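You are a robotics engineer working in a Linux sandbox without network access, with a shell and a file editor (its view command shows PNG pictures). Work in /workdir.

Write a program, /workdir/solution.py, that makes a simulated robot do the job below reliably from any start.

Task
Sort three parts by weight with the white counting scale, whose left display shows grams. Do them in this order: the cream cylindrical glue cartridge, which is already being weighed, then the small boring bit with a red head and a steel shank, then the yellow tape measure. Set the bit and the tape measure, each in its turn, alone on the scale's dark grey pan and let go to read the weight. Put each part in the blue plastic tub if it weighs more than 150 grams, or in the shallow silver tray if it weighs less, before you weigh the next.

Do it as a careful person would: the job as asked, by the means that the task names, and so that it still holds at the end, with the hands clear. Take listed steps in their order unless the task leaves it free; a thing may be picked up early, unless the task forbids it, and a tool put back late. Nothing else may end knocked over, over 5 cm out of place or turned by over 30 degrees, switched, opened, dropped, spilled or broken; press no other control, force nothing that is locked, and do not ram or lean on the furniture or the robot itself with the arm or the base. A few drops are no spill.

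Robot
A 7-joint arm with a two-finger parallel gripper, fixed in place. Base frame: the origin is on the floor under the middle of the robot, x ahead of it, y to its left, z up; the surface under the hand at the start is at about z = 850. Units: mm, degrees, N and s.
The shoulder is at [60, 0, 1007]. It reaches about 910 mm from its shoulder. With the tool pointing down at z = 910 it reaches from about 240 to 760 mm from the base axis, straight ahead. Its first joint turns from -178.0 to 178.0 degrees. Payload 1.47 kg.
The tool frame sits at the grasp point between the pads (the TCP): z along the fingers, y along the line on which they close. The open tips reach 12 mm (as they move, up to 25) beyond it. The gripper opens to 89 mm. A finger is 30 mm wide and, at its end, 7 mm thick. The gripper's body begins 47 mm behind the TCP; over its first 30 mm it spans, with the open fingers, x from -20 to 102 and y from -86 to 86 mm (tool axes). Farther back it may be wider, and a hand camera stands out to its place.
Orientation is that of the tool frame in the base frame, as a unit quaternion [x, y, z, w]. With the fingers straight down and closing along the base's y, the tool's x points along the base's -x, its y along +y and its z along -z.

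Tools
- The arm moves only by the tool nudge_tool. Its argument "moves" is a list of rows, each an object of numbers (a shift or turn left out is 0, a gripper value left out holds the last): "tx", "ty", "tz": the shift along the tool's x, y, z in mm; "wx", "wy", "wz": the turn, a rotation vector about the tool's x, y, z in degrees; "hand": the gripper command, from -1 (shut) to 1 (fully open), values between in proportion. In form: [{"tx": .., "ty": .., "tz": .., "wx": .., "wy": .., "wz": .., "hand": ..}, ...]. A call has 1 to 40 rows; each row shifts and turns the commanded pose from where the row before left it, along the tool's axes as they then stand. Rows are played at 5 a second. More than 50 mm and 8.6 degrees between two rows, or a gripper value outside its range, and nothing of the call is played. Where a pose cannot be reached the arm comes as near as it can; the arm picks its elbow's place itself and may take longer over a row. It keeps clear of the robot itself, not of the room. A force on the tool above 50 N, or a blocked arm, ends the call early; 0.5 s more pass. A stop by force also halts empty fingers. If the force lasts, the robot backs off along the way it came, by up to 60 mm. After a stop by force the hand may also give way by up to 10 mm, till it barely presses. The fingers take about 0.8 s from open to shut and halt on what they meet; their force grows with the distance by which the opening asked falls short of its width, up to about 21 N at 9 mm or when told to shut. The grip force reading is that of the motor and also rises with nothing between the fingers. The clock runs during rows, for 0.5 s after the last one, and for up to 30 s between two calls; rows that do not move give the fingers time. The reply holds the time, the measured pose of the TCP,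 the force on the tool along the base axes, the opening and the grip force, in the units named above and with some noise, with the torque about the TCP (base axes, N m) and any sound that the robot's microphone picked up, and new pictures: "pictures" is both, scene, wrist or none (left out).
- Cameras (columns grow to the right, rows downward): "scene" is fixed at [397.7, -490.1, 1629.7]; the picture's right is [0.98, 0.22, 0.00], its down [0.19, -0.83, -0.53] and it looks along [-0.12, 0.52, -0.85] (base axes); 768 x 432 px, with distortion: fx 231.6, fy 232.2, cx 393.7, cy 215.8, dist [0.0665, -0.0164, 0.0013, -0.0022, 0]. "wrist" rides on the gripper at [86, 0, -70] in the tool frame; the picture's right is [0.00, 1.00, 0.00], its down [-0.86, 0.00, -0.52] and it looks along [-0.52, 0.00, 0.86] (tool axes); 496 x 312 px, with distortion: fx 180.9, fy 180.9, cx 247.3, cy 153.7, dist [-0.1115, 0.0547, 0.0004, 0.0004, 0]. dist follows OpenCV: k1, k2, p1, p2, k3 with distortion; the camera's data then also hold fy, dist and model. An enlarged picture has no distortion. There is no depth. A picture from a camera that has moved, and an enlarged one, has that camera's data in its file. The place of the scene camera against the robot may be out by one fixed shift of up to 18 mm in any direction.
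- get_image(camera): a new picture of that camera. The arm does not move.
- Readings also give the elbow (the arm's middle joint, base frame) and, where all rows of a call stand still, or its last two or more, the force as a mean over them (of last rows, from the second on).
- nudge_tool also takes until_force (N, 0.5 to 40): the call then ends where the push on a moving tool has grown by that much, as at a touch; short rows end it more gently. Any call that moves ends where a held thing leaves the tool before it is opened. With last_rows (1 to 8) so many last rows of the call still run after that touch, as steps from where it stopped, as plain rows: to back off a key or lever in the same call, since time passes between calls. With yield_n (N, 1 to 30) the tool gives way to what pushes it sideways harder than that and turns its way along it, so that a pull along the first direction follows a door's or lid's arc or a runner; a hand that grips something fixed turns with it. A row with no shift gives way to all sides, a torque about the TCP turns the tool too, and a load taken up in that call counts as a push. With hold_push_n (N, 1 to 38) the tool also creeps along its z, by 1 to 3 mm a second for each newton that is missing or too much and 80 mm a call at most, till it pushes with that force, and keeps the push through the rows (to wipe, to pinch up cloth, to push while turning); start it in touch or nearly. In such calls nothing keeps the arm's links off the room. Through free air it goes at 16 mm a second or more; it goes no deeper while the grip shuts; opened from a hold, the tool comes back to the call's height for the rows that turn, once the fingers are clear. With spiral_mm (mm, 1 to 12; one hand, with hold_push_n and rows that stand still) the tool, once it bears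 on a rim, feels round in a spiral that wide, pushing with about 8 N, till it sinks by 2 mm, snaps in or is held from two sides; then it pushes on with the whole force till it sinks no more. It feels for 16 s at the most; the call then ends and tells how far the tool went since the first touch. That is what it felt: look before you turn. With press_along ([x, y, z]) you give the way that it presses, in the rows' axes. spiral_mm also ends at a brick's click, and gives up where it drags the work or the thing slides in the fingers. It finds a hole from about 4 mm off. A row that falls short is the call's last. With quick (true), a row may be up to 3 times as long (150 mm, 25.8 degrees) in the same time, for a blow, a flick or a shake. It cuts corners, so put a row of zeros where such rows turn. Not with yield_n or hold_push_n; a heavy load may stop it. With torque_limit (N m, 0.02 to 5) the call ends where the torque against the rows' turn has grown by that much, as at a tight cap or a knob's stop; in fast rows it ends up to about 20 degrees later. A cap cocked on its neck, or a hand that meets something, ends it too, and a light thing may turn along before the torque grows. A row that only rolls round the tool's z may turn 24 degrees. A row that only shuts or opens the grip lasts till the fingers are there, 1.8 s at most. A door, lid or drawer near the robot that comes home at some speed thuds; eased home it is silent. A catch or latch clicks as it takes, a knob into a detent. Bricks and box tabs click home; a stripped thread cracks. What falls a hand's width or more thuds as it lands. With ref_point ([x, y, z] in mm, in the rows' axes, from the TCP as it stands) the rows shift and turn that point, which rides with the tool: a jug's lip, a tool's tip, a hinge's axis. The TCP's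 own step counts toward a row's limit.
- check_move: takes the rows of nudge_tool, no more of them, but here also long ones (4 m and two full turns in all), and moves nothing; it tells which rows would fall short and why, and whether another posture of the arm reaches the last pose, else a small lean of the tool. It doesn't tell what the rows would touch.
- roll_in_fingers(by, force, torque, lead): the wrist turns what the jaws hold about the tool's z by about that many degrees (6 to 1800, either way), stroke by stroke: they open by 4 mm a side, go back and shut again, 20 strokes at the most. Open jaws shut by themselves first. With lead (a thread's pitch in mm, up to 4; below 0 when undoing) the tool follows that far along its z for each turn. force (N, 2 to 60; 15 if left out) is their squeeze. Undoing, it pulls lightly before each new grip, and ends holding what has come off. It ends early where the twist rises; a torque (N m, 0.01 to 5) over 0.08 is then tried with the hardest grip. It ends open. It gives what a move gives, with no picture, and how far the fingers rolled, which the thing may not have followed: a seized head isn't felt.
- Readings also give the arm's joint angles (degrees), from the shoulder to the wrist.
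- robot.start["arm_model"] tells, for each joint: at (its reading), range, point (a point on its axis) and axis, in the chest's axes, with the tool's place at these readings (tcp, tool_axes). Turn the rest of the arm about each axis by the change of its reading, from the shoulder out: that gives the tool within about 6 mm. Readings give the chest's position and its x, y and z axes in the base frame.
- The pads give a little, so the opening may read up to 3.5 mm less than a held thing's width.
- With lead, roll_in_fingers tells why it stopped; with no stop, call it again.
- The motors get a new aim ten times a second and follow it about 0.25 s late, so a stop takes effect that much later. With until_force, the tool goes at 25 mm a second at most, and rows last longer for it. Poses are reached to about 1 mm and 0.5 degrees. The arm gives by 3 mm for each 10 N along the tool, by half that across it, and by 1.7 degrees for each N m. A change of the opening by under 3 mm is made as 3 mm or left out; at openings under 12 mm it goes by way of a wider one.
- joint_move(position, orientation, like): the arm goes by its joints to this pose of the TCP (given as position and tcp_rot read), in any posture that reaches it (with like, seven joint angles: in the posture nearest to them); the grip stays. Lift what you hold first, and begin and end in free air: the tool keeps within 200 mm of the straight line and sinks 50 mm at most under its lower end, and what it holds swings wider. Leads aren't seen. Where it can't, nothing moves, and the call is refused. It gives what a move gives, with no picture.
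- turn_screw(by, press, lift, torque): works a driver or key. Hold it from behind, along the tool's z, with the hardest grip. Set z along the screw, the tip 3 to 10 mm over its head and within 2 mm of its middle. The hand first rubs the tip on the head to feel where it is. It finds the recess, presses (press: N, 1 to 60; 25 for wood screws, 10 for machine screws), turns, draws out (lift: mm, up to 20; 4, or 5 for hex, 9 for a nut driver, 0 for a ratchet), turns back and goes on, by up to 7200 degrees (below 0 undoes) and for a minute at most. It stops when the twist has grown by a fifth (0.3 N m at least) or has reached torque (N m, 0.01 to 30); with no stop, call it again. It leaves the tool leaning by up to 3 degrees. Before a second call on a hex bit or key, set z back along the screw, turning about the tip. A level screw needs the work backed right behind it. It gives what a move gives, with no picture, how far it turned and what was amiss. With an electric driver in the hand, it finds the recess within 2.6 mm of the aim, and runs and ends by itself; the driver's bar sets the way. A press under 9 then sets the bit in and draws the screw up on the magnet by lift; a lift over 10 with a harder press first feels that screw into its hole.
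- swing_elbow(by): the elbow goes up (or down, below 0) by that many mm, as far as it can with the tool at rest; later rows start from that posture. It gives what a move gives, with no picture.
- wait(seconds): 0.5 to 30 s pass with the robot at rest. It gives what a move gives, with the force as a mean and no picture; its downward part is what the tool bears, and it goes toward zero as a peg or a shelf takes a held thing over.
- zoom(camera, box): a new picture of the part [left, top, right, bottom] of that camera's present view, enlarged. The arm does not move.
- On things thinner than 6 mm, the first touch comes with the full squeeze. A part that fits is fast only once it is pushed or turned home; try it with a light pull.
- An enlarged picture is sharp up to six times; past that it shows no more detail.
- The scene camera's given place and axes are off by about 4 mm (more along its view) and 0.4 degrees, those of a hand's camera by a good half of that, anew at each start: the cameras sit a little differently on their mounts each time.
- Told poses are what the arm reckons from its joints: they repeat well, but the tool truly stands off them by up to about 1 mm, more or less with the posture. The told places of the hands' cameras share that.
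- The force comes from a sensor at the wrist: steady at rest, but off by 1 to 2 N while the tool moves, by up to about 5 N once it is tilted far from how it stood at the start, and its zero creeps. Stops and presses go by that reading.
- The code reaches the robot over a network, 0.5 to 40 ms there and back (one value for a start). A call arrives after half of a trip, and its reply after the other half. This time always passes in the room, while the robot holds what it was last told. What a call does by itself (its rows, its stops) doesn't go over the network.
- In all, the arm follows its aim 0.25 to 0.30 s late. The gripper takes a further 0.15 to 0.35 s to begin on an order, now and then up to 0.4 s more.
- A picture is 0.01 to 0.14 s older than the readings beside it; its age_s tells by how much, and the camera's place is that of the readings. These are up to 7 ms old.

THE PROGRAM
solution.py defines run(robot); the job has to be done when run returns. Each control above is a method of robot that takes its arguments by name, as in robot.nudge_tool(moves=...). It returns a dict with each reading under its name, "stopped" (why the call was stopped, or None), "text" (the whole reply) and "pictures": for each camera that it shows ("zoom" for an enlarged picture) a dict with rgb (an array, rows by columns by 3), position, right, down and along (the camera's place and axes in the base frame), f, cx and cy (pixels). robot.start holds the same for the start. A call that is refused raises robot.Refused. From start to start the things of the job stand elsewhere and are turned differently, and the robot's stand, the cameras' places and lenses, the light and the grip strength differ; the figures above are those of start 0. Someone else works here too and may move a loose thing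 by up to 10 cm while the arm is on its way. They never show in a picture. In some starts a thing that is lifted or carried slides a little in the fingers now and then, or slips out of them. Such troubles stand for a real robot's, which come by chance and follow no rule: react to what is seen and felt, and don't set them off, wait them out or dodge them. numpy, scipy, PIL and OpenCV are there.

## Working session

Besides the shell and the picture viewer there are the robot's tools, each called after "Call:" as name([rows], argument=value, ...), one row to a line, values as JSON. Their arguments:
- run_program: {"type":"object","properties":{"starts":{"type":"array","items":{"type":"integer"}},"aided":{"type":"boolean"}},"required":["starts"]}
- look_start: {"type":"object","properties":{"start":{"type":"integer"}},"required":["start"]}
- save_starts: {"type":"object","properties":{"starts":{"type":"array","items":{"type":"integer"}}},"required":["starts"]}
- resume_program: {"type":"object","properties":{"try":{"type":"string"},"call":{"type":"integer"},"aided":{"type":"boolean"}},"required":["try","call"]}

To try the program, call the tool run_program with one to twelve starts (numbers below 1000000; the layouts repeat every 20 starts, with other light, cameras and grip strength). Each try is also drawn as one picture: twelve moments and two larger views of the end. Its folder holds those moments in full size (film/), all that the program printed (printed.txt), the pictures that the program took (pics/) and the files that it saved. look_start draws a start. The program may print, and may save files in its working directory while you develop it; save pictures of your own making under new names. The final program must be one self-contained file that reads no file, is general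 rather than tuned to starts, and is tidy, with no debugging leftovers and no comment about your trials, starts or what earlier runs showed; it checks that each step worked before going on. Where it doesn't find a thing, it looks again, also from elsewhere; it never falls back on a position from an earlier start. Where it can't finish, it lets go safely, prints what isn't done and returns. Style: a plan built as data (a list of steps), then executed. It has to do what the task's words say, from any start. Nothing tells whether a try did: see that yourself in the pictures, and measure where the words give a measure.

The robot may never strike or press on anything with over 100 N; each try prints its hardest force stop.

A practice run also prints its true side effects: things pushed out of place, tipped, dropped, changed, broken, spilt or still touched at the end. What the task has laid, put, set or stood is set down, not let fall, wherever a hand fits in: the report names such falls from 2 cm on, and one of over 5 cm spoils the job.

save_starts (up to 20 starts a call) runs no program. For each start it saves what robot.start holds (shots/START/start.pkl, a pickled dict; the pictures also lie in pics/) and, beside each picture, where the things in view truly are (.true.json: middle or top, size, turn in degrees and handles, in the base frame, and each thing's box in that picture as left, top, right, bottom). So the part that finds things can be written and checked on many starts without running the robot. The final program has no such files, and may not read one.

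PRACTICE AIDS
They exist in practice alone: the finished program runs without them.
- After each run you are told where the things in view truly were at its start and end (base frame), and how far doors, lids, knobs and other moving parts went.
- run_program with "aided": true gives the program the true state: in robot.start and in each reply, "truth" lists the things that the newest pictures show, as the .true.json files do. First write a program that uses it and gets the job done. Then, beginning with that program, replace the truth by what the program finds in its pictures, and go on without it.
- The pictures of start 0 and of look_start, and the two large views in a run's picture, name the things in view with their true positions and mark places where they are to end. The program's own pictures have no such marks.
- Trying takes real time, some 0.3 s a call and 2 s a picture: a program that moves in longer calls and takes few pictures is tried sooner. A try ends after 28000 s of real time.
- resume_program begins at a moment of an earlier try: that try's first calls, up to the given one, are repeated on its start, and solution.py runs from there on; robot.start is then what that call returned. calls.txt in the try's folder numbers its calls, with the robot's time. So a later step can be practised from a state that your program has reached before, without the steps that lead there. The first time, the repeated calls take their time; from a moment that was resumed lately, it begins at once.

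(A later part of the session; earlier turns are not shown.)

```bash
cd /workdir; sed -n 520,1010p dev/main.py
```

```text
    A target is (view, signed distance to the mask, corners, lowest height that counts).
    Blur makes a mask a little too large or too small, so that is fitted as well.
    Returns the pose, how well the outlines match (0 to 1) and the share of them in view.
    """
    pose, bleed = np.array(pose, float), 0.0
    steps = np.eye(4)[list(free)]
    for slack in (30, 24, 16, 12, 8, 6, 5, 5, None):
        slopes, gaps, shown = [], [], []
        for view, distance, corners, lowest in targets:
            points, normals = view.outline(to_base(corners, pose))
            local, pixels = to_local(points, pose), view.project(points)
            counts = local[:, 2] >= lowest
            keep = counts & view.sees(pixels)
            moved = [((view.project(to_base(local, pose + step)) - pixels) * normals).sum(1) for step in steps]
            grain = view.pixel_size(points.mean(0))
            slopes.append(np.stack([*moved, np.ones(len(points))], 1)[keep] * grain)
            gaps.append((sample(distance, pixels)[keep] + bleed) * grain)
            shown.append(keep.sum() / max(counts.sum(), 1))
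        slope, gap = np.vstack(slopes), np.concatenate(gaps)
        grain = slope[:, -1]
        if len(gap) < 12:
            return pose, 0.0, 0.0
        if slack is None:
            return pose, np.exp(-0.5 * (gap / (tolerance * np.maximum(grain, 1.8))) ** 2).mean(), max(shown)
        weight = np.maximum(1 - (gap / np.maximum(slack, 3 * grain)) ** 2, 0) ** 2
        normal = slope.T @ (slope * weight[:, None]) + 0.3 * np.eye(slope.shape[1])
        normal[-1, -1] *= 2
        change = -np.linalg.solve(normal, slope.T @ (weight * gap))
        pose, bleed = pose + change[:-1] @ steps, np.clip(bleed + change[-1], -1.0, 1.7)


# ----------------------------------------------------------------- display

GLYPH_ROWS = """
............ ............ ............ ............ ............ ............ ............ ............ ............ ............
.....+++.... ............ ....++++.... ....++++.... .......++... ............ .....+++.... ............ .....+++.... ....+++.....
...######+.. ...+####.... ..+######+.. ..+######+.. .....+####.. .#########+. ...######+.. +##########. ..+#######.. ..+######...
..+#######+. ..+#####.... .+########+. .+########+. .....#####.. .#########+. ..########+. +##########. ..#########. .+########..
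..###++####. .#######.... .####++####. .####++####. ....+#####.. .###++++++.. .+###++####. .+#########. .####..+###+ .####++###+.
.+###...###. .##++###.... +###...+###. +###....###. ....######.. .###........ .###+...##+. .......+###. .###+...###+ +###...+###.
.###+...###+ .#..+###.... .+++...+###. ..+.....###. ...#######.. .###........ .###........ .......###.. .###+...###+ +###....###.
.###+...+##+ ....+###.... .......+###. .......+###. ..+##++###.. .###.+#++... +###..++.... ......+##+.. .+###...###+ +###....###.
.###+...+##+ ....+###.... ......+###+. .....+####+. ..###.+###.. +#########.. +########+.. ......###... ..####+####. +###...+###.
.###+...+### ....+###.... ......####.. ....#####+.. .+##..+###.. +#########+. +#########+. .....###+... ...#######.. +###+..####+
.###+...+### ....+###.... ....+####... ....######.. .###..+###.. +###+++####. +####++####. .....###.... ..########+. .##########.
.###+...+### ....+###.... ...+####.... .....++####. ###...+###.. .++....+###+ +###+..+###+ ....###+.... .+###..+###+ ..#########.
.###+...+##+ ....+###.... ..+####..... ........###+ ###+++####++ ........###+ +###....###+ ....###+.... .###+...#### ...+##+.###.
.###+...###+ ....+###.... ..####...... .+++....#### ############ ........###+ +###....###+ ...+###..... .###....+### ........###.
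.+###...###. ....+###.... .####....... +###....###+ ############ +##+....###. .###+...###+ ...####..... .###+...+### .+++...+###.
..###+.+###. ....####.... +####++++++. +####..+###+ ......####.. +###+..####. .####..####. ...###+..... .####...#### .###+.+###+.
..########+. .##########. ###########+ .##########. ......+###.. .#########+. .+########+. ...###+..... .+#########. .#########..
...######+.. +##########. ###########. ..########.. ......+###.. ..#######+.. ..+######+.. ...###+..... ..########+. ..#######...
....+##+.... .+++++#+#++. +++++++++++. ...++##++... .......++... ...++##+.... ....+##+.... ...+++...... ....+###+... ...+###+....
............ ............ ............ ............ ............ ............ ............ ............ ............ ............
"""
INK = {".": 0.0, "+": 0.5, "#": 1.0}
GLYPHS = [np.array([[INK[c] for c in row.split()[digit]] for row in GLYPH_ROWS.split("\n")[1:-1]], np.float32)
          for digit in range(10)]
DIGIT_PITCH = 19.2
PIXELS_PER_MM = 3


def window_ink(camera, scale_pose):
    """The grams window seen square on, as a map of its lit strokes, or None."""
    corners = to_base(GRAMS_WINDOW, scale_pose)
    across, down = corners[1] - corners[0], corners[3] - corners[0]
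    size = (np.linalg.norm([across, down], axis=1) * PIXELS_PER_MM).round().astype(int)
    u, v = np.meshgrid(np.arange(-50, size[0] + 50) / size[0], np.arange(-50, size[1] + 50) / size[1])
    face = sample(camera.rgb, camera.project(corners[0] + u[..., None] * across + v[..., None] * down))
    red, green = face[..., 0].astype(float), face[..., 1].astype(float)
    glass = ((green < 0.45 * np.percentile(green, 70)) | (red > 1.45 * green + 10)).astype(np.uint8)
    glass = cv2.morphologyEx(glass, cv2.MORPH_CLOSE, np.ones((5, 5)))
    cv2.drawContours(glass, cv2.findContours(glass, cv2.RETR_EXTERNAL, cv2.CHAIN_APPROX_NONE)[0], -1, 1, -1)
    glass = cv2.morphologyEx(glass, cv2.MORPH_OPEN, np.ones((25, 25)))
    contours = cv2.findContours(glass, cv2.RETR_EXTERNAL, cv2.CHAIN_APPROX_NONE)[0]
    edge = max(contours, key=cv2.contourArea, default=None)
    if edge is None or not 0.75 < cv2.contourArea(edge) / size.prod() < 1.3:
        return None
    edge = edge[:, 0].astype(np.float32)
    square = np.float32([(0, 0), (1, 0), (1, 1), (0, 1)])
    found = np.array([edge[np.argmax(edge @ (corner - 0.5))] for corner in square])
    warp = cv2.getPerspectiveTransform(found, square * size.astype(np.float32))
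    window = cv2.warpPerspective(face[..., 0], warp, tuple(size)).astype(np.float32)
    window = np.pad(window[3:-3, 4:-4], ((3, 3), (4, 4)))
    return np.clip(window / max(np.percentile(window, 97), 60) * 2.5 - 1, 0, 1)


def read_number(ink):
    """The centred number in a window, or None unless its digits explain all of the ink."""
    best, best_match = None, 0.85
    height, width = ink.shape
    padded = np.pad(ink, 8)
    for count, zoom in ((1, 1.0), (2, 1.0), (3, 1.0), (4, 0.95)):
        size = round(DIGIT_PITCH * PIXELS_PER_MM * zoom), round(height * zoom)
        glyphs = [cv2.resize(glyph, size) for glyph in GLYPHS]
        drawn, text = np.zeros_like(padded), ""
        for place in range(count):
            left, top = round(width / 2 + (place - count / 2) * size[0]) + 3, (height - size[1]) // 2 + 3
            cell = padded[top:top + size[1] + 10, left:left + size[0] + 10]
            scores = [cv2.minMaxLoc(cv2.matchTemplate(cell, glyph, cv2.TM_CCOEFF_NORMED)) for glyph in glyphs]
            digit = int(np.argmax([score[1] for score in scores]))
            x, y = np.add(scores[digit][3], (left, top))
            drawn[y:y + size[1], x:x + size[0]] += glyphs[digit]
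            text += str(digit) if scores[digit][1] > 0.78 else "?"
        match = (drawn * padded).sum() / (np.linalg.norm(drawn) * np.linalg.norm(padded) + 1e-6)
        if text.isdigit() and match > best_match:
            best, best_match = int(text), match
    return best


# ------------------------------------------------------------------- bench

class Bench:
    """What is known of the bench: its extent, the things on it, and how high they stand."""

    CELL = 4.0
    CORNER = np.array([-900.0, -1100.0])
    LEVELS = BENCH_Z + np.arange(0, 217, 12)
    LAYER = 6.0

    def __init__(self):
        x, y = np.meshgrid(np.arange(self.CORNER[0], 1150, self.CELL), np.arange(self.CORNER[1], 1100, self.CELL))
        self.ground = np.stack([x, y, np.full(x.shape, BENCH_Z)], -1)
        self.remoteness = np.hypot(x - SHOULDER[0], y - SHOULDER[1])
        self.top = np.zeros(x.shape, bool)
        self.search_area = self.top
        self.ceiling = np.full(x.shape, self.LEVELS[-1], np.float32)
        self.stations = {}
        self.parts = {}

    def cells(self, points):
        index = ((points[..., :2] - self.CORNER) / self.CELL).round().astype(int)
        return np.clip(index[..., 1], 0, self.top.shape[0] - 1), np.clip(index[..., 0], 0, self.top.shape[1] - 1)

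    def footprint(self, corners, grow=0):
        mask = np.zeros(self.top.shape, np.uint8)
        rows, columns = self.cells(corners)
        cv2.fillConvexPoly(mask, cv2.convexHull(np.stack([columns, rows], 1).astype(np.int32)), 1)
        return cv2.dilate(mask, disc(grow)) > 0

    def evidence(self, views, colour, height):
        """For each cell, whether the views show a colour at that height (+1) or not (-1)."""
        votes, voters = np.zeros(self.top.shape, np.float32), np.zeros(self.top.shape, np.float32)
        for view in views:
            pixels = view.project(self.ground + UP * height)
            seen = view.sees(pixels)
            votes += seen * (2.0 * sample(view.colours[colour].view(np.uint8), pixels, cv2.INTER_NEAREST) - 1)
            voters += seen
        return votes / np.maximum(voters, 1) * (self.remoteness < REACH + 150)

    def find_top(self, views):
        wood = np.any([self.evidence([view], "wood", 0) > 0 for view in views], axis=0)
        wood = cv2.morphologyEx(wood.astype(np.uint8), cv2.MORPH_OPEN, disc(4))
        count, labels, stats, _ = cv2.connectedComponentsWithStats(wood)
        if count < 2:
            raise GiveUp("the bench is not in view")
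        areas = stats[1:, cv2.CC_STAT_AREA]
        self.top = self.footprint(self.ground[np.isin(labels, 1 + np.flatnonzero(areas > 0.2 * areas.max()))])
        self.search_area = self.top

    def widen_search(self):
        """Allow for parts that lie beyond what was recognised as the bench."""
        self.search_area = cv2.dilate(self.search_area.view(np.uint8), disc(15)) > 0

    def find_station(self, name, views):
        """Search the views for a station; keep its pose if its outline fits."""
        station = STATIONS[name]
        votes = self.evidence(views, station.colour, station.height) * self.top
        for other, pose in self.stations.items():
            if other == "scale" != name:
                votes[self.footprint(to_base(STATIONS[other].body, pose))] = -1
        distances = [signed_distance(view.colours[station.colour]) for view in views]
        targets = [(view, d, station.body, station.height - 5) for view, d in zip(views, distances)]
        flips = (0,)
        if name == "scale":
            targets += [(view, signed_distance(view.colours["blue"]), TARE_BUTTON, 0) for view in views]
            flips = (0, 180)
        best, best_score = None, 0
        for (guess, contrast), flip in product(self.rectangles(votes, station.size), flips):
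            pose, match, shown = fit(guess + (0, 0, 0, flip), targets, 2)
            if match > 0.5 and shown > 0.5 and match * shown * contrast > best_score:
                best, best_score = pose, match * shown * contrast
        if best is not None:
            self.move_station(name, best)
        return best is not None

    def move_station(self, name, pose):
        """Note a station's new pose; what it holds has moved with it."""
        before = self.stations.get(name, pose)
        turn = 0 if name == "scale" else wrap(2 * (pose[3] - before[3])) / 2
        for part in self.parts.values():
            if self.station_under(part.middle) == name:
                place = to_base(to_local(part.pose[:3], before), np.append(pose[:3], before[3] + turn))
                part.pose = np.append(place, part.pose[3] + turn)
        self.stations[name] = pose

    def rectangles(self, votes, size):
        """The few reachable rectangles of this size that stand out most in the votes, as (pose, contrast)."""
        cell = 2 * self.CELL
        votes = cv2.blur(votes, (3, 3))[::2, ::2]
        span = np.arange(-int(0.85 * size[0] / cell), int(0.85 * size[0] / cell) + 1) * cell
        offsets = np.stack(np.meshgrid(span, span), -1)
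        yaws, scores = range(0, 180, 5), []
        for yaw in yaws:
            beyond = (abs(offsets @ frame(yaw)[:2, :2].T) - np.divide(size, 2)).max(-1)
            inside, ring = beyond < 0, (beyond > 0) & (beyond < 24)
            scores.append(cv2.filter2D(votes, -1, np.float32(inside / inside.sum() - ring / ring.sum())))
        best_yaw, score = np.argmax(scores, 0), np.max(scores, 0) * (self.remoteness[::2, ::2] < REACH)
        for _ in range(3):
            _, peak, _, (column, row) = cv2.minMaxLoc(score)
            if peak < 0.6:
                return
            yield np.append(self.ground[2 * row, 2 * column], yaws[best_yaw[row, column]]), peak
            cv2.circle(score, (column, row), 8, 0, -1)

    def calibrate(self, views):
        """Refine the stations together with the camera's mount; returns the mount's correction."""
        rims = []
        for index, (name, pose) in enumerate(self.stations.items()):
            station = STATIONS[name]
            for view in views:
                points = view.outline(to_base(station.body, pose))[0]
                points = points[view.sees(view.project(points)) & (points[:, 2] > BENCH_Z + station.height - 5)]
                rims.append((index, view, to_local(points, pose), signed_distance(view.colours[station.colour])))
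        starts = np.array(list(self.stations.values()))

        def unpack(x):
            x, y, yaw, bleed = x[6:].reshape(4, -1)
            return starts + np.stack([x, y, 0 * x, yaw], 1), bleed

        def gaps(x):
            poses, bleed = unpack(x)
            for view in views:
                view.remount(x[:6])
            pixels = [view.project(to_base(rim, poses[index])) for index, view, rim, _ in rims]
            misses = [map_coordinates(distance, p.T[::-1], float, 1, "nearest") + bleed[index]
                      for p, (index, _, _, distance) in zip(pixels, rims)]
            return np.concatenate([np.tanh(np.concatenate(misses) / 2), x[:6] / MOUNT_PLAY, bleed])

        best = least_squares(gaps, np.zeros(6 + 4 * len(starts)), loss="soft_l1", x_scale="jac", max_nfev=15).x
        self.stations = dict(zip(self.stations, unpack(best)[0]))
        for view in views:
            view.remount(best[:6])
        return best[:6]

    def station_under(self, point):
        for name, pose in self.stations.items():
            if np.all(abs(to_local(point, pose)[:2]) < np.divide(STATIONS[name].size, 2)):
                return name
        return None

    def level_under(self, point):
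        name = self.station_under(point)
        return BENCH_Z + (STATIONS[name].floor_height if name else 0)

    def find_part(self, name, views):
        """The best fit of a part to the patches of its colour, or None.

        In one view it has to rest on a known surface; several views also tell its height.
        """
        found = [(view, list(self.patches(name, view))) for view in views]
        masks = [(view, signed_distance(np.any(patches, axis=0))) for view, patches in found if patches]
        stereo, sightings = len(masks) > 1, []
        for rank, stance in enumerate(STANCES[name]):
            targets = [(view, distance, stance.body, -1) for view, distance in masks]
            free = [0, 1] + [2] * stereo + [3] * (stance.yaw_period > 0)
            for guess in (g for view, patches in found for patch in patches for g in self.guesses(stance, patch, view)):
                pose, match, shown = fit(guess, targets, 1, free)
                if stereo:
                    level = self.level_under(pose[:3])
                    plausible = match > 0.35 and pose[2] > level - 25
                    pose[2] = pose[2] if pose[2] > level + 8 else level
                else:
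                    foot = to_base(prism(circle(12), 0, 0), pose)
                    plausible = match > 0.6 and any(abs(self.level_under(point) - pose[2]) < 10 for point in foot)
                if plausible and shown > 0.6:
                    sightings.append(Sighting(stance, pose, match * shown ** 0.25 - 0.06 * rank))
        return best_of(sightings)

    def patches(self, name, view):
        """Convex masks round the clusters of a part's colour, largest first."""
        colour, scale = view.colours[PART_COLOURS[name]], self.stations["scale"]
        if PART_COLOURS[name] == "red" and to_local(view.origin, scale)[0] < DISPLAYS[0, 0]:
            colour = colour & ~view.cover(to_base(DISPLAYS, scale))
        if PART_COLOURS[name] == "cream":
            # In the shade cream looks like wood, but no wood shows in front of a station.
            covers = [view.cover(to_base(STATIONS[n].body * (0.93, 0.93, 1), p)) for n, p in self.stations.items()]
            colour = colour | (view.colours["tan"] & np.any(covers, axis=0))
        width = np.ptp(STANCES[name][0].body[:, 1]) * view.focal[0] / max(view.origin[2] - BENCH_Z, 100)
        solid = cv2.morphologyEx((colour & view.open).astype(np.uint8), cv2.MORPH_OPEN, disc(int(width / 16)))
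        _, labels, stats, _ = cv2.connectedComponentsWithStats(cv2.dilate(solid, disc(1 + int(width / 6))))
        for label in 1 + np.argsort(-stats[1:, cv2.CC_STAT_AREA])[:8]:
            points = cv2.findNonZero(solid * (labels == label))
            if len(points) >= 12:
                patch = cv2.fillConvexPoly(np.zeros_like(solid), cv2.convexHull(points), 1)
                if any(self.guesses(stance, patch, view) for stance in STANCES[name]):
                    yield patch

    def guesses(self, stance, patch, view):
        """Rough poses, on the bench or as high as the pan, in which a part would give this patch."""
        pixel, poses = cv2.findNonZero(patch)[:, 0].mean(0), []
        for level in (BENCH_Z, BENCH_Z + STATIONS["scale"].floor_height):
            spot = view.on_level(pixel, level + stance.body[:, 2].mean())
            if spot is None or not self.search_area[self.cells(spot)]:
                continue
            if abs(self.level_under(spot) - level) < 10:
                level = self.level_under(spot)
            area = view.cover(to_base(stance.body, np.array([*spot[:2], level, 0]))).sum()
            if 0.3 * area < patch.sum() < 2.5 * area:
                poses += [(*spot[:2], level, yaw) for yaw in range(0, max(stance.yaw_period, 1), 45)]
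        return poses

    def carve(self, view):
        """Lower the height bound of every cell that this view sees over."""
        ends = np.where(cv2.erode(view.colours["wood"].view(np.uint8), disc(1)), BENCH_Z, np.inf).astype(np.float32)
        for name, pose in self.stations.items():
            station = STATIONS[name]
            lid = view.cover(to_base(station.body[station.body[:, 2] == station.height], pose))
            ends[lid & view.colours[station.colour]] = BENCH_Z + station.height
        ends[~view.open] = np.inf
        for level in self.LEVELS[self.LEVELS < view.origin[2] - 30]:
            rows, columns = np.nonzero(self.top & (self.ceiling > level))
            pixels = view.project(self.ground[rows, columns] + UP * (level - BENCH_Z)).round().astype(int)
            clear = ends[tuple(np.clip(pixels[:, ::-1], 0, np.subtract(ends.shape, 1)).T)] <= level
            self.ceiling[rows[clear], columns[clear]] = level

    def heights(self, without=None):
        """The height map, with the known things drawn in from their shapes."""
        known = np.zeros(self.top.shape, bool)
        drawn = np.full(self.top.shape, BENCH_Z, np.float32)
        for name, pose in self.stations.items():
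            station = STATIONS[name]
            known |= self.footprint(to_base(station.body, pose), 4)
            drawn[self.footprint(to_base(station.body, pose))] = BENCH_Z + station.height
            for share in (2 / 3, 1 / 3, 0):
                ring = rectangle(*np.add(station.floor, share * station.flare * np.array([-1, 1, -1, 1])))
                level = station.floor_height + share * (station.height - station.floor_height)
                drawn[self.footprint(to_base(prism(ring, 0, 0), pose))] = BENCH_Z + level
        solids = [(name, to_base(part.stance.bounds, part.pose)) for name, part in self.parts.items()]
        if "scale" in self.stations:
            solids += [(None, to_base(body, self.stations["scale"])) for body in (TARE_BUTTON, DIAL)]
        for name, corners in solids:
            known |= self.footprint(corners, 3)
            if name is None or name != without:
                covered = self.footprint(corners)
                drawn[covered] = np.maximum(drawn[covered], corners[:, 2].max())
        unknown = np.where(self.top & ~known & (self.ceiling > BENCH_Z + 12), self.ceiling, BENCH_Z).astype(np.float32)
        return np.maximum(drawn, cv2.morphologyEx(unknown, cv2.MORPH_OPEN, disc(2)))

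    def clearance(self, level, without):
        """A function giving how far points are, sideways, from what stands above a level."""
        heights = self.heights(without)
        layers = self.CELL * np.array([signed_distance(heights > level + self.LAYER * max(k - 1, 1))
                                       for k in range(36)])

        def measure(points):
            layer = np.clip((points[..., 2] - level) // self.LAYER, 0, len(layers) - 1).astype(int)
            return layers[(layer, *self.cells(points))].min(-1)
        return measure

    def headroom(self):
        """A function giving how far points are above everything near them."""
        heights = cv2.dilate(self.heights(), disc(5))
        return lambda points: (points[..., 2] - heights[self.cells(points)]).min(-1)


# --------------------------------------------------------------------- arm

class Arm:
    """Moves of the arm and the gripper, with the latest readings."""

    def __init__(self, robot):
        self.robot = robot
        self.reading = robot.start
        self.fell_short = False

    @property
    def opening(self):
        return self.reading["grip_width"]

    @property
    def wound_up(self):
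        """Whether the upper arm or the forearm has rolled far over, or a move has fallen short."""
        angles = self.reading["joint angles"]
        return self.fell_short or max(abs(angles[2]), abs(angles[4])) > 110

    @property
    def rotation(self):
        return Rotation.from_quat(self.reading["tcp_rot"])

    @property
    def pose(self):
        x, y, z = self.rotation.as_matrix().T
        return HandPose(np.array(self.reading["position"], float), np.degrees(np.arctan2(y[0], -y[1])),
                        np.degrees(np.arctan2(x[2], -z[2])))

    def rows(self, path):
        position, rotation, rows = self.pose.position, self.rotation, []
        for pose in path:
            goal = Rotation.from_matrix(pose.axes.T)
            steps = [*rotation.inv().apply(pose.position - position), *(rotation.inv() * goal).as_rotvec(degrees=True)]
            rows.append(dict(zip(("tx", "ty", "tz", "wx", "wy", "wz"), map(float, steps))))
            position, rotation = pose.position, goal
        return rows

    def play(self, rows, **options):
        self.reading = self.robot.nudge_tool(moves=rows, **options)
        return self.reading["stopped"]

    def follow(self, path, gently=False):
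        """Travel through closely spaced poses with a soft start and stop."""
        step, turn = (24, 5.0) if gently else (40, 7.5)
        effort = np.cumsum([0] + [max(np.linalg.norm(b.position - a.position) / step,
                                      np.hypot(wrap(b.yaw - a.yaw), b.pitch - a.pitch) / turn, 1e-6)
                                  for a, b in zip(path, path[1:])])
        count = int(effort[-1]) + 3
        speeds = np.minimum(np.minimum(np.arange(count), np.arange(count)[::-1]) + 1, 3) / 3
        marks = np.cumsum(speeds) / speeds.sum() * effort[-1]
        table = np.array([(*pose.position, pose.yaw, pose.pitch) for pose in path])
        table[:, 3] = np.unwrap(table[:, 3], period=360)
        table = np.array([np.interp(marks, effort, column) for column in table.T]).T
        stops = [HandPose(row[:3], row[3], row[4]) for row in table]
        for first in range(0, count, 38):
            stopped = self.play(self.rows(stops[first:first + 38]) + [{"tx": 0.0}] * 2)
            if stopped:
                raise Setback(stopped)
        if np.linalg.norm(self.reading["wrist_force"]) > 12:
            raise Setback("the hand touches something")
        if np.linalg.norm(self.pose.position - path[-1].position) > 12:
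            self.fell_short = True
            raise Setback("the arm fell short")

    def go(self, goal, gently=False):
        self.follow([self.pose, goal], gently)

    def feel(self, goal, force, step):
        """Creep straight to a pose; returns why it stopped early, or None."""
        start = self.pose.position
        count = int(np.clip(np.linalg.norm(goal.position - start) / step + 1, 1, 40))
        path = [replace(goal, position=p) for p in np.linspace(start, goal.position, count + 1)[1:]]
        return self.play(self.rows(path), until_force=force)

    def unwind(self, goal):
        """Reach a pose with the elbow up and the wrist in the middle of its range."""
        self.reading = self.robot.joint_move(
            position=goal.position.tolist(), orientation=Rotation.from_matrix(goal.axes.T).as_quat().tolist(),
            like=[float(azimuth(goal.position)), -27, 0, 120, 0, 52, float(-goal.twist)])
        self.fell_short = False

    def raise_elbow(self):
        """Undo the elbow's sideways drift, which uses up the wrist's range."""
        pose = self.pose
        across = heading(azimuth(pose.position - WRIST_LENGTH * pose.axes[2]) + 90)
        if abs((self.reading["elbow"] - SHOULDER) @ across) > 70:
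            self.reading = self.robot.swing_elbow(by=200)

    def set_opening(self, opening):
        self.play([{"hand": float(np.clip(2 * opening / FULL_OPENING - 1, -1, 1))}])

    def rest(self, seconds=0.5):
        """Stand still; returns the upward force on the tool."""
        self.reading = self.robot.wait(seconds=seconds)
        return self.reading["mean force"][2]


# --------------------------------------------------------------------- job

class Job:
    """The steps of the plan and the skills that they share."""

    def __init__(self, robot):
        self.robot = robot
        self.arm = Arm(robot)
        self.bench = Bench()
        self.wood = {}
        self.mount = np.zeros(6)
        self.grams = {}
        self.load = None
        self.lookouts = []
        self.looked_round = []
        self.blocked = []     # hand poses that met something
        self.fallen = set()   # parts that were not set down where they are

    # ---- steps

    def survey(self):
        """Find the bench, the scale and the two bins."""
        pictures = self.robot.start["pictures"]
        self.wood = {camera: wood_chroma(pictures[camera]["rgb"]) for camera in ("wrist", "scene")}
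        views = [self.view_of(pictures["wrist"])]
        self.bench.find_top(views + [View(pictures["scene"], self.wood["scene"])])
```

```bash
cd /workdir; sed -n 1010,1520p dev/main.py
```

```text
        self.bench.find_top(views + [View(pictures["scene"], self.wood["scene"])])
        spots = self.bench.ground[self.bench.top]
        spots = spots[np.linalg.norm(spots - SHOULDER, axis=1) < 850]
        self.lookouts = [lookout(angle) for angle in np.linspace(*np.percentile(azimuth(spots.T), (8, 92)), 5)]
        detours = cycle((0, 70, 35, 105))

        def attempt():
            detour = next(detours)
            self.arm.unwind(self.lookouts[0].further_out(detour))
            for pose in self.lookouts:
                self.arm.go(pose.further_out(detour))
                views.append(self.look())
            self.bench.find_top(views)
            missing = [name for name in STATIONS if not self.bench.find_station(name, views)]
            if missing:
                raise Setback("cannot find the " + " or the ".join(missing))
        self.persist(attempt)
        self.mount = self.bench.calibrate(views)
        for view in views:
            self.bench.carve(view)
        for name in STANCES:
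            self.note_part(name, views)

    def weigh(self, name):
        """Have the part lie free and wholly on the pan, and read its weight."""
        def attempt():
            self.locate(name)
            if not self.on_pan(name) or name in self.fallen:
                self.transfer(name, "scale")
                self.locate(name)
            if not self.on_pan(name):
                raise Setback("it is not on the pan")
            grams = self.read_scale()
            self.locate(name)
            if not self.on_pan(name) or grams == 0:
                raise Setback("it did not stay on the pan")
            self.grams[name] = grams
        self.persist(attempt)
        print(f"{name}: {self.grams[name]} g, for the {self.bin_for(name)}")

    def sort(self, name):
        """Put the part in the bin that its weight calls for, and see that it is there."""
        def attempt():
            self.locate(name)
            if not self.in_bin(name) or name in self.fallen:
                self.transfer(name, self.bin_for(name))
            self.inspect(self.bin_for(name))
            self.locate(name)
            if not self.in_bin(name):
                raise Setback("it is not in its bin")
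        self.persist(attempt)

    def confirm(self):
        """Look at every part once more, and put right any that has strayed."""
        for name in reversed(self.grams):
            self.sort(name)

    def finish(self):
        """Set down whatever is still held and take the hand clear."""
        try:
            self.recover()
            if self.lookouts:
                self.travel(min(self.lookouts, key=lambda pose: abs(pose.yaw - azimuth(self.arm.pose.position))))
        except (Setback, self.robot.Refused) as trouble:
            print(f"could not take the hand clear: {trouble}")

    # ---- judging

    def bin_for(self, name):
        return "tub" if self.grams[name] > LIMIT_GRAMS else "tray"

    def on_pan(self, name):
        """Whether the pan bears all of the part: none of it may lean on the housing."""
        part = self.bench.parts[name]
        front = to_local(part.middle, self.bench.stations["scale"])[0] - part.stance.radius
        return self.bench.station_under(part.middle) == "scale" and front > HOUSING_END + 7

    def in_bin(self, name):
        part = self.bench.parts[name]
        return self.bench.station_under(part.middle) == self.bin_for(name) and part.pose[2] < BENCH_Z + 35

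    def persist(self, attempt):
        for left in reversed(range(ATTEMPTS)):
            try:
                return attempt()
            except (Setback, self.robot.Refused) as trouble:
                print(f"trying again: {trouble}")
            try:
                self.recover()
                hand = self.arm.pose.position
                for name, pose in list(self.bench.stations.items()):
                    if name in BINS and np.linalg.norm((pose[:3] - hand)[:2]) < 220:
                        self.inspect(name)
            except (Setback, self.robot.Refused) as trouble:
                print(f"while backing off: {trouble}")
            if left == 1 and self.fallen:
                print("not set down again after its fall: " + ", ".join(self.fallen))
                self.fallen.clear()
        raise GiveUp("too many failed attempts")

    def recover(self):
        """End up empty-handed, with open fingers, above the things on the bench."""
        if self.load and self.gripping():
            self.put_back()
        if self.load:
            self.end_carry()
        self.arm.set_opening(self.arm.opening + RELEASE)
        self.withdraw()
        self.arm.rest(1.5)

    def put_back(self):
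        """Lower the load where it was taken from, or else where it is."""
        try:
            self.travel(self.load.grip.hover)
        except Setback as trouble:
            print(f"cannot take the {self.load.name} back: {trouble}")
        self.lower(self.arm.pose.at_height(BENCH_Z))

    def withdraw(self):
        """Rise straight up until there is room to open the fingers fully."""
        self.arm.go(self.raised(self.arm.pose, self.bench.headroom(), hand_points(FULL_OPENING)), gently=True)
        self.arm.set_opening(FULL_OPENING)

    # ---- looking

    def view_of(self, picture):
        bodies = finger_blocks(self.arm.opening) + ([self.load.body] if self.load else [])
        return View(picture, self.wood["wrist"], [self.arm.pose.carry(body) for body in bodies]).remount(self.mount)

    def look(self):
        view = self.view_of(self.robot.get_image(camera="wrist")["pictures"]["wrist"])
        if len(self.bench.stations) == len(STATIONS):
            self.bench.carve(view)
        return view

    def note_part(self, name, views):
        """Record where a part shows best in any one of the views; returns whether it shows at all."""
        sighting = best_of(self.bench.find_part(name, [view]) for view in views)
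        if sighting:
            self.bench.parts[name] = sighting
        return sighting is not None

    def viewpoints(self, point, distance):
        """Hand poses that look at a point, first from above and then aslant."""
        headroom, points = self.bench.headroom(), self.moving_points()
        for twist, wanted in ((0, 25), (0, 55), (60, 45), (-60, 45)):
            for pitch in sorted(range(-15, 70, 10), key=lambda p: abs(p - wanted - 1)):
                pose = HandPose(point, azimuth(point) + twist, pitch)
                slant = np.radians(pitch - CAMERA_LEAN + 10)
                camera = point - distance * (np.sin(slant) * heading(pose.yaw) - np.cos(slant) * UP)
                pose = self.raised(replace(pose, position=camera - CAMERA_IN_TOOL @ pose.axes), headroom, points)
                if pose.in_reach() and pose.droop() > 0:
                    yield pose
                    break

    def look_round(self, point):
        """Look past a point from both sides, to learn how high its neighbours are; returns False if done before."""
        if any(np.linalg.norm(point - other) < 30 for other in self.looked_round):
            return False
        for side in (-1, 1):
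            for pose in self.viewpoints(point + 230 * heading(azimuth(point) + 100 * side), 280):
                self.travel(pose)
                self.look()
                break
        self.looked_round.append(point)
        return True

    def inspect(self, name):
        """Find a bin afresh, first where it was last seen."""
        middle = self.bench.stations[name][:3] + UP * STATIONS[name].height
        for pose in [*self.viewpoints(middle, 330), *self.lookouts]:
            self.travel(pose)
            if self.bench.find_station(name, [self.look()]):
                return
        raise Setback(f"the {name} is not to be seen")

    def locate(self, name, enough=0.55):
        """Find a part from close by: where it was last seen, else anywhere on the bench."""
        best = self.examine(name, enough) if name in self.bench.parts else None
        for _ in range(2):
            if (best is None or best.match < 0.45) and self.search(name):
                best = best_of([best, self.examine(name, enough)])
        if best is None:
            raise Setback(f"the {name} is not to be seen")
        self.bench.parts[name] = best
        return best

    def examine(self, name, enough):
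        """Look at a part's place from more and more sides, until its outline matches well enough."""
        views, sighting = [], None
        for pose in self.viewpoints(self.bench.parts[name].middle, 210):
            self.travel(pose)
            views.append(self.look())
            sighting = self.bench.find_part(name, views)
            if sighting and sighting.match > enough:
                break
        return sighting if sighting and views[0].pixel_size(sighting.middle) < 1.8 else None

    def search(self, name):
        """Look over the bench and into the bins until a part shows."""
        if self.note_part(name, [self.look()]):
            return True
        scene = View(self.robot.get_image(camera="scene")["pictures"]["scene"], self.wood["scene"])
        if self.note_part(name, [scene]):
            return True
        over_stations = [pose for station in self.bench.stations.values()
                         for pose in self.viewpoints(station[:3], 380)]
        for pose in self.lookouts + over_stations:
            self.travel(pose)
            if self.note_part(name, [self.look()]):
                return True
        self.bench.widen_search()
        return False

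    def read_scale(self):
        """The grams on the left display, once two pictures in a row agree."""
        scale = self.bench.stations["scale"]
        window = to_base(GRAMS_WINDOW.mean(0), scale)
        headroom, points = self.bench.headroom(), self.moving_points()
        side = 1 if self.arm.pose.twist >= 0 else -1
        grid = to_base(np.linspace(GRAMS_WINDOW[[0, 3]], GRAMS_WINDOW[[1, 2]], 8).reshape(-1, 3), scale)
        stands = (115, 120, side), (115, 120, -side), (70, 150, side), (150, 100, -side), (70, 150, -side)
        for out, up, sign in stands:
            position = window + np.array([-out, -55 * sign, up]) @ frame(scale[3])
            twist = np.clip(wrap(scale[3] - azimuth(position)) + sign * 128, 5 - MAX_TWIST, MAX_TWIST - 5)
            pose = self.raised(HandPose(position, azimuth(position) + twist, 0), headroom, points)
            if not pose.in_reach():
                continue
            self.travel(pose)
            camera, previous = self.look(), None
            pixels = camera.project(grid)
            box = np.clip([pixels.min(0) - 18, pixels.max(0) + 18], 0, camera.shape[::-1]).astype(int)
            for _ in range(4 if camera.sees(pixels).all() else 0):
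                picture = self.robot.zoom(camera="wrist", box=box.ravel().tolist())["pictures"]["zoom"]
                ink = window_ink(Camera(picture), scale)
                grams = None if ink is None else read_number(ink)
                if grams is not None and grams == previous:
                    return grams
                previous = grams
                self.arm.rest()
        raise Setback("the display cannot be read")

    # ---- planning

    def moving_points(self):
        points = hand_points(self.arm.opening)
        return np.vstack([points, self.load.body]) if self.load else points

    @staticmethod
    def raised(pose, headroom, points, margin=25):
        """The pose, lifted as far as it takes to hover over what is below."""
        return pose.at_height(pose.position[2] + max(margin - headroom(pose.carry(points)), 0))

    def travel(self, goal):
        """Go to a pose, with the arm in its usual posture."""
        if self.arm.wound_up and not self.load:
            self.straighten()
        self.arm.raise_elbow()
        self.arch_to(goal)

    def arch_to(self, goal):
        """Move in an arch that clears everything on the way, with the wrist bent and the elbow off the mast."""
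        start, headroom, points = self.arm.pose, self.bench.headroom(), self.moving_points()
        turn = wrap(azimuth(goal.position) - azimuth(start.position)) + goal.twist - start.twist
        line = [HandPose(start.position + s * (goal.position - start.position), start.yaw + s * turn,
                         start.pitch + s * (goal.pitch - start.pitch)) for s in np.linspace(0, 1, 41)]
        least_droop = min(start.droop(), goal.droop(), MIN_DROOP) - 3
        least_room = min(start.elbow_room(), goal.elbow_room(), MIN_ELBOW_ROOM + 10) - 3

        def lowest_level(pose):
            z = self.raised(pose, headroom, points).position[2]
            while z < FREE_Z and pose.at_height(z).droop() < least_droop:
                z += 10
            return z

        def reachable(pose):
            while pose.elbow_room() < least_room:
                pose = pose.further_out(3)
            while pose.stretch() > 644 and np.hypot(*(pose.position - SHOULDER)[:2]) > 300:
                pose = pose.further_out(-3)
            return pose

        for _ in range(2):
            levels = np.array([lowest_level(pose) for pose in line])
            arch = np.minimum(np.maximum.accumulate(levels), np.maximum.accumulate(levels[::-1])[::-1])
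            line = [reachable(pose.at_height(z)) for pose, z in zip(line, arch)]
        self.arm.follow([start, *line, goal], gently=self.load is not None)

    def straighten(self):
        """Bring the arm back to its usual posture, high above the bench."""
        above = lookout(azimuth(self.arm.pose.position))
        try:
            self.arch_to(replace(above, yaw=self.arm.pose.yaw))
        except Setback:
            if self.arm.pose.position[2] < FREE_Z - 80:
                raise
        self.arm.unwind(above)

    def pose_cost(self, pose, gap):
        cramp = 0.03 * max(25 - gap, 0) ** 2 + 6 * max(5 - gap, 0)
        strain = 0.02 * abs(pose.twist) + 0.7 * max(MIN_DROOP - pose.droop(), 0)
        return cramp + strain + 25 * sum(map(pose.resembles, self.blocked))

    def best_grip(self, name, target):
        """The grip that best suits both the part's place and the target."""
        part = self.bench.parts[name]
        clearance, headroom = self.bench.clearance(part.pose[2], name), self.bench.headroom()
        open_hand, foot = hand_points(FULL_OPENING), part.pose[:3]
        ways = [(hold.penalty + 0.12 * pitch, hold, pitch)
                for plain in part.stance.holds for hold in plain.variants() for pitch in PITCHES]
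        best, best_total = None, np.inf
        for penalty, hold, pitch in sorted(ways, key=lambda way: way[0]):
            if penalty >= best_total:
                break
            points, grips = closing_points(hold), []
            for yaw in [part.pose[3] + h for h in hold.headings] or azimuth(foot) + np.arange(-130, 131, 10):
                pose = hold.pose(foot, yaw, pitch)
                hover = self.raised(pose.at_height(foot[2] + part.stance.height + 45), headroom, open_hand)
                if pose.in_reach() and hover.in_reach():
                    askew = abs((yaw - part.pose[3] + 45) % 90 - 45) if hold.headings else 0
                    cost = penalty + 0.08 * askew + self.pose_cost(pose, clearance(pose.carry(points)))
                    grips.append(Visit(cost, hold, foot, pose, hover))
            grip = min(grips, key=lambda visit: visit.cost, default=None)
            landing = grip and grip.cost < best_total and self.best_landing(name, part.stance, grip, target)
            if landing and grip.cost + landing.cost < best_total:
                best, best_total = grip, grip.cost + landing.cost
        if best is None:
            raise Setback(f"the {name} is out of reach")
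        return best

    def best_landing(self, name, stance, grip, target, avoid=()):
        """The best way to set a gripped part down at a station, or None."""
        station, station_pose, hold = STATIONS[target], self.bench.stations[target], grip.hold
        clearance, headroom = self.bench.clearance(BENCH_Z + station.floor_height, name), self.bench.headroom()
        hand, body = hand_points(hold.width + RELEASE), stance.solid(0, 10)
        margin = min(stance.radius, 40) + (35 if target == "scale" else 8)
        x0, x1, y0, y1 = station.floor
        grid = [(x, y) for x in range(-100, 101, 10) for y in range(-60, 61, 20)
                if x0 + margin <= x <= x1 - margin and y0 + margin <= y <= y1 - margin]
        spots = to_base([(*point, station.floor_height) for point in grid], station_pose)
        strays = np.linalg.norm(np.array(grid)[:, None] - station.best_spots, axis=2).min(1)
        for spot in avoid:
            strays += 8 * np.maximum(stance.radius + 20 - np.linalg.norm(spots - spot, axis=1), 0)
        own_gaps = clearance(spots[:, None] + body)
        options = []
        for twist in range(-90, 91, 15):
            local = hold.pose(np.zeros(3), azimuth(station_pose) + twist, grip.pose.pitch)
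            gaps = np.minimum(own_gaps + 8, clearance(spots[:, None] + local.carry(hand)))
            for spot, gap, stray in zip(spots, gaps, strays):
                pose = replace(local, position=local.position + spot)
                options.append((self.pose_cost(pose, gap) + 0.1 * stray, spot, pose))
        for cost, spot, pose in sorted(options, key=lambda option: option[0]):
            if pose.in_reach():
                points = np.vstack([hand, (spot + stance.hanging(hold) - pose.position) @ pose.axes.T])
                over_rim = pose.at_height(pose.position[2] + station.height - station.floor_height + 30)
                hover = self.raised(over_rim, headroom, points)
                if hover.in_reach():
                    return Visit(cost, hold, spot, pose, hover)
        return None

    # ---- handling

    def transfer(self, name, target):
        """Move a located part to a station without tilting it."""
        self.pick(name, self.approach(name, target))
        self.place(target)

    def approach(self, name, target):
        """Choose a grip, hover over the part, and see that this is still as it was found."""
        part = self.bench.parts[name]
        if part.match < SURE:
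            part = self.locate(name, SURE)
        for _ in range(4):
            grip = self.best_grip(name, target)
            if grip.cost > TIGHT and self.look_round(part.middle):
                grip = self.best_grip(name, target)
            self.travel(grip.hover)
            seen = self.bench.find_part(name, [self.look()])
            if not (seen and seen.agrees(part)):
                # It has been moved, or something hides it from here.
                seen = self.locate(name, SURE)
                if not seen.agrees(part):
                    part = seen
                    continue
                self.travel(grip.hover)
            self.bench.parts[name] = best_of([part, seen])
            foot = self.bench.parts[name].pose[:3]
            pose = grip.hold.pose(foot, grip.pose.yaw, grip.pose.pitch)
            return Visit(grip.cost, grip.hold, foot, pose, pose.at_height(grip.hover.position[2]))
        raise Setback(f"the {name} does not stay put")

    def pick(self, name, grip):
        """Go down round a part, grip it and lift it."""
        part = self.bench.parts[name]
        self.arm.set_opening(grip.hold.opening)
        self.arm.go(grip.hover, gently=True)
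        self.blocked.append(grip.pose)
        if self.arm.feel(grip.pose, 5, 5) and self.arm.pose.position[2] > grip.pose.position[2] + 4:
            raise Setback("the fingers met something on the way down")
        self.arm.set_opening(0)
        # Taken askew, a part meets the pads with its corners, unless it turns square in them.
        widest = max(grip.hold.width, part.width_along(grip.pose.axes[1]) if grip.hold.headings else 0)
        slack = 6 if part.match > SURE else 27
        if not max(grip.hold.width - slack, 6) <= self.arm.opening <= widest + slack:
            raise Setback(f"the fingers closed to {self.arm.opening} mm")
        self.load = Load(name, self.bench.parts.pop(name), grip, self.arm.opening)
        self.blocked.pop()
        self.carry(self.arm.go, grip.hover, gently=True)
        source = self.bench.station_under(grip.spot)
        if source in BINS and not self.still_there(source, if_hidden=True):
            self.blocked.append(grip.pose)
            raise Setback(f"the {source} came along")
        self.blocked.clear()

    def gripping(self):
        narrow, wide = sorted((self.load.width, self.load.grip.hold.width))
        return max(narrow - 7, 5) < self.arm.opening < wide + 7

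    def end_carry(self):
        """Note that the load is somewhere under the hand, and whether it fell there."""
        below = self.arm.pose.position
        pose = np.array([*below[:2], self.bench.level_under(below), 0])
        self.bench.parts[self.load.name] = replace(self.load.part, pose=pose)
        if not self.gripping():
            print(f"the {self.load.name} fell out of the fingers")
            self.fallen.add(self.load.name)
        self.load = None

    def carry(self, move, *arguments, **options):
        """Make a move with the load, and check that it is still held."""
        try:
            move(*arguments, **options)
        finally:
            if not self.gripping():
                self.end_carry()
        if self.load is None:
            raise Setback("the part slipped out")

    def place(self, target):
        """Carry the load to a station, make sure that this still stands there, and set it down."""
        name, part, grip = self.load.name, self.load.part, self.load.grip
        tried, previous = [], 0.0
        for _ in range(ATTEMPTS):
            landing = self.best_landing(name, part.stance, grip, target, tried)
            if landing is None:
                raise Setback(f"the {target} is out of reach")
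            self.carry(self.travel, landing.hover)
            if target != "scale" and not self.still_there(target, if_hidden=False):
                self.carry(self.refind, target, grip.pose.pitch)
                continue
            self.carry(self.lower, landing.pose)
            # An early touch is an obstacle, unless it recurs elsewhere: then the part has slid down.
            shortfall = self.arm.pose.position[2] - landing.pose.position[2]
            slid = shortfall < max(part.stance.longest_slide(grip.hold), 40) + 6 and abs(shortfall - previous) < 4
            if shortfall < 14 or slid:
                break
            previous = shortfall
            tried.append(landing.spot)
            self.blocked.append(landing.pose)
            self.carry(self.arm.go, landing.hover, gently=True)
        else:
            raise Setback(f"the {name} cannot be set down")
        self.arm.set_opening(self.load.width + RELEASE)
        yaw = part.pose[3] + landing.pose.yaw - grip.pose.yaw
        self.bench.parts[name] = replace(part, pose=np.append(landing.spot, yaw))
        self.load = None
        self.fallen.discard(name)
        self.blocked.clear()
        self.withdraw()

    def still_there(self, name, if_hidden):
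        """Whether the bin's rim is where it is believed to be, or the given answer if too little of it shows."""
        view, station, before = self.look(), STATIONS[name], self.bench.stations[name]
        target = (view, signed_distance(view.colours[station.colour]), station.body, station.height - 5)
        pose, match, shown = fit(before, [target], 2)
        rim = to_base(station.body, pose) - to_base(station.body, before)
        return if_hidden if shown < 0.2 else match > 0.45 and np.linalg.norm(rim, axis=1).max() < 12

    def refind(self, name, pitch):
        """Find a bin again from higher up, without tilting the load."""
        middle = self.bench.stations[name]
        views = []
        for radius, twist in ((40, 0), (60, 60), (60, -60)):
            pose = HandPose(middle[:3] + UP * 250 - radius * heading(azimuth(middle)), azimuth(middle) + twist, pitch)
            while not pose.in_reach() and pose.stretch() > 400:
                pose = replace(pose, position=pose.position - 10 * heading(azimuth(middle)))
            self.travel(pose)
            views.append(self.look())
            if self.bench.find_station(name, views):
                return

    def lower(self, rest):
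        """Sink with the load until a surface bears it, which should be at the given pose."""
        touched = np.inf
        while self.arm.feel(rest.at_height(rest.position[2] - 25), 2.5, 3) and self.gripping():
            height = self.arm.pose.position[2]
            if height < rest.position[2] + 3 or height > touched - 1.5:
                return
            touched = height


def run(robot):
    job = Job(robot)
    for index, (action, part) in enumerate(PLAN):
        try:
            getattr(job, action)(*([part] if part else []))
        except (GiveUp, Setback, robot.Refused) as trouble:
            print(f"stopped: {trouble}")
            print("not done: " + ", ".join(f"{a} {p or ''}".strip() for a, p in PLAN[index:]))
            break
    job.finish()
```

```bash
cd /workdir; awk 'length>120 {print NR": "length}' dev/main.py; cat dev/drop.py; echo ------; cat dev/drop2.py; echo -----; cat dev/flip.py; echo ----; cat dev/mk.sh; cat dev/wrap.py
```

```text
554: 129
555: 129
556: 129
557: 129
558: 129
559: 129
560: 129
561: 129
562: 129
563: 129
564: 129
565: 129
566: 129
567: 129
568: 129
569: 129
570: 129
571: 129
572: 129
573: 129

# ---- dev: forced drops over edges, to exercise the recovery
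import random as _rd
_JOB=[]; _DROPS=[]
_init0=Job.__init__
def _init(self, robot):
    _init0(self, robot); _JOB.append(self); _rd.seed(int(robot.start["pictures"]["wrist"]["rgb"].sum()))
Job.__init__=_init
_play0=Arm.play
def _play(self, rows, **options):
    job=_JOB[0]
    if job.load and not options and len(rows)>11 and job.load.name not in _DROPS and _rd.random()<0.7:
        h=job.bench.heights(); pos=self.pose.position; rot=self.rotation; edge=[]
        for k,r in enumerate(rows):
            pos=pos+rot.apply([r.get(a,0) for a in ("tx","ty","tz")]); rot=rot*Rotation.from_rotvec([r.get(a,0) for a in ("wx","wy","wz")],degrees=True)
            z=h[job.bench.cells(pos+prism(circle(min(job.load.part.stance.radius,30)*0.8),0,0))]
            if np.ptp(z)>20 and 3<k<len(rows)-3: edge.append((k,pos))
        if edge:
            k,pos=_rd.choice(edge); _DROPS.append(job.load.name)
            _log("DROP",job.load.name,_f(pos))
            _play0(self, rows[:k+1]); self.set_opening(self.opening+10); self.set_opening(0)
            return "forced drop"
    return _play0(self, rows, **options)
Arm.play=_play
------

# ---- dev: forced drops over the bins
_DROPS=[]
_lower0=Job.lower
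def _lower(self, rest):
    if self.load.name not in _DROPS and self.bench.station_under(rest.position) in ("tub","tray"):
        _DROPS.append(self.load.name); _log("DROP",self.load.name,_f(self.arm.pose.position))
        self.arm.set_opening(self.arm.opening+10); self.arm.set_opening(0)
        raise Setback("forced drop")
    return _lower0(self, rest)
Job.lower=_lower
-----


# ---- dev: provoke the wrist flip
MIN_DROOP = -90.0
----
#!/bin/sh
cd /workdir && cat dev/main.py dev/wrap.py > solution.py && python -c "import ast;ast.parse(open('solution.py').read())"


# ---- dev wrapper
import pickle as _pk, time as _tm, traceback as _tb
_run0 = run
_LOG = open("log.txt", "w"); _REC = []
def _log(*a):
    print(*a, file=_LOG, flush=True)
def _f(v):
    return np.array2string(np.asarray(v, float), precision=1, suppress_small=True, max_line_width=200)
class _Robot:
    def __init__(s, r):
        s._r = r; s.start = r.start; s.Refused = r.Refused; s.n = 0; s._keep("start", {}, r.start)
    def _keep(s, name, kw, rep):
        _REC.append(dict(n=s.n, name=name, kw=kw, rep=rep))
    def __getattr__(s, name):
        fn = getattr(s._r, name)
        def call(**kw):
            s.n += 1
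            try: rep = fn(**kw)
            except Exception as e:
                _log(f"   #{s.n} {name} RAISED {e}"); raise
            s._keep(name, kw, rep)
            if "position" in rep and name not in ("get_image", "zoom"):
                _log(f"   #{s.n} {name} rows={len(kw.get('moves', []))} uf={kw.get('until_force')} t={rep.get('time')} p={_f(rep['position'])} w={rep.get('grip_width')} F={_f(rep.get('mean force', rep.get('wrist_force')))} j={np.round(rep.get('joint angles', [0])).astype(int).tolist()} {rep.get('stopped') or ''} {rep.get('sound') or ''}")
            else: _log(f"   #{s.n} {name}")
            return rep
        return call
def _trace(cls, name, show=lambda self, a, r: ""):
    f0 = getattr(cls, name)
    def f(self, *a, **k):
        _log(f"> {name} " + " ".join(str(x) for x in a if isinstance(x, (str, int))))
        r = f0(self, *a, **k)
        m = show(self, a, r)
        if m: _log(f"< {name} {m}")
        return r
    setattr(cls, name, f)
def _sight(n, p):
    return f"{n[:4]} s{STANCES[n].index(p.stance)} {_f(p.pose)} m{p.match:.2f}" if p else f"{n[:4]} None"
for _n in ("weigh", "sort", "confirm", "finish", "recover", "locate", "search", "inspect", "place", "refind", "lower", "look_round", "put_back", "approach", "pick", "straighten"):
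    _trace(Job, _n)
_fp0 = Bench.find_part
def _fp(self, name, views):
    r = _fp0(self, name, views)
    if _REC[-1]["n"] > 11: _log(f"< seen v{len(views)} {_sight(name, r)}")
    return r
Bench.find_part = _fp
_trace(Job, "read_scale", lambda s, a, r: str(r))
_trace(Job, "still_there", lambda s, a, r: str(r))
_trace(Job, "survey", lambda s, a, r: f"mount {_f(s.mount)} " + " ".join(f"{n} {_f(p)}" for n, p in s.bench.stations.items()) + " ".join(_sight(n, p) for n, p in s.bench.parts.items()))
_trace(Job, "best_grip", lambda s, a, r: f"c{r.cost:.1f} h{r.hold.height}/{r.hold.width}{'s' if r.hold.shift else ''}{'n' if r.hold.spare < 28 else ''} p{r.pose.pitch} tw{r.pose.twist:.0f} yaw{r.pose.yaw:.0f} hover{r.hover.position[2]:.0f}")
_bl0 = Job.best_landing
def _bl(self, *a):
    r = _bl0(self, *a)
    if self.load and r: _log(f"< placement c{r.cost:.1f} p{r.pose.pitch} tw{r.pose.twist:.0f} {_f(r.pose.position)} hover{r.hover.position[2]:.0f}")
    return r
Job.best_landing = _bl
_print0 = print
def print(*a, **k):
    _print0(*a, **k)
    if "file" not in k: _log("PRINT", *a)
def run(robot):
    r = _Robot(robot); t = _tm.process_time()
    try: _run0(r)
    except BaseException:
        _log(_tb.format_exc()); raise
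    finally:
        _log("cpu", round(_tm.process_time() - t, 1)); _pk.dump(_REC, open("rec.pkl", "wb"))
```

```bash
cd /workdir; ls runs | tail -8; ls runs/035* runs/036* | head -40; d=$(ls -d runs/035*/*2404* 2>/dev/null); echo $d
```

```text
035_start2606
035_start2707
035_start2808
035_start2909
036_start2404
036_start2808
036_start5
036_start86
runs/035_start2000:
calls.txt
film
film.png
pics
printed.txt
solution.py

runs/035_start2101:
calls.txt
film
film.png
pics
printed.txt
solution.py

runs/035_start2202:
calls.txt
film
film.png
pics
printed.txt
solution.py

runs/035_start2303:
calls.txt
film
film.png
pics
printed.txt
solution.py

runs/035_start2404:
calls.txt
film
film.png
pics
printed.txt
solution.py
```

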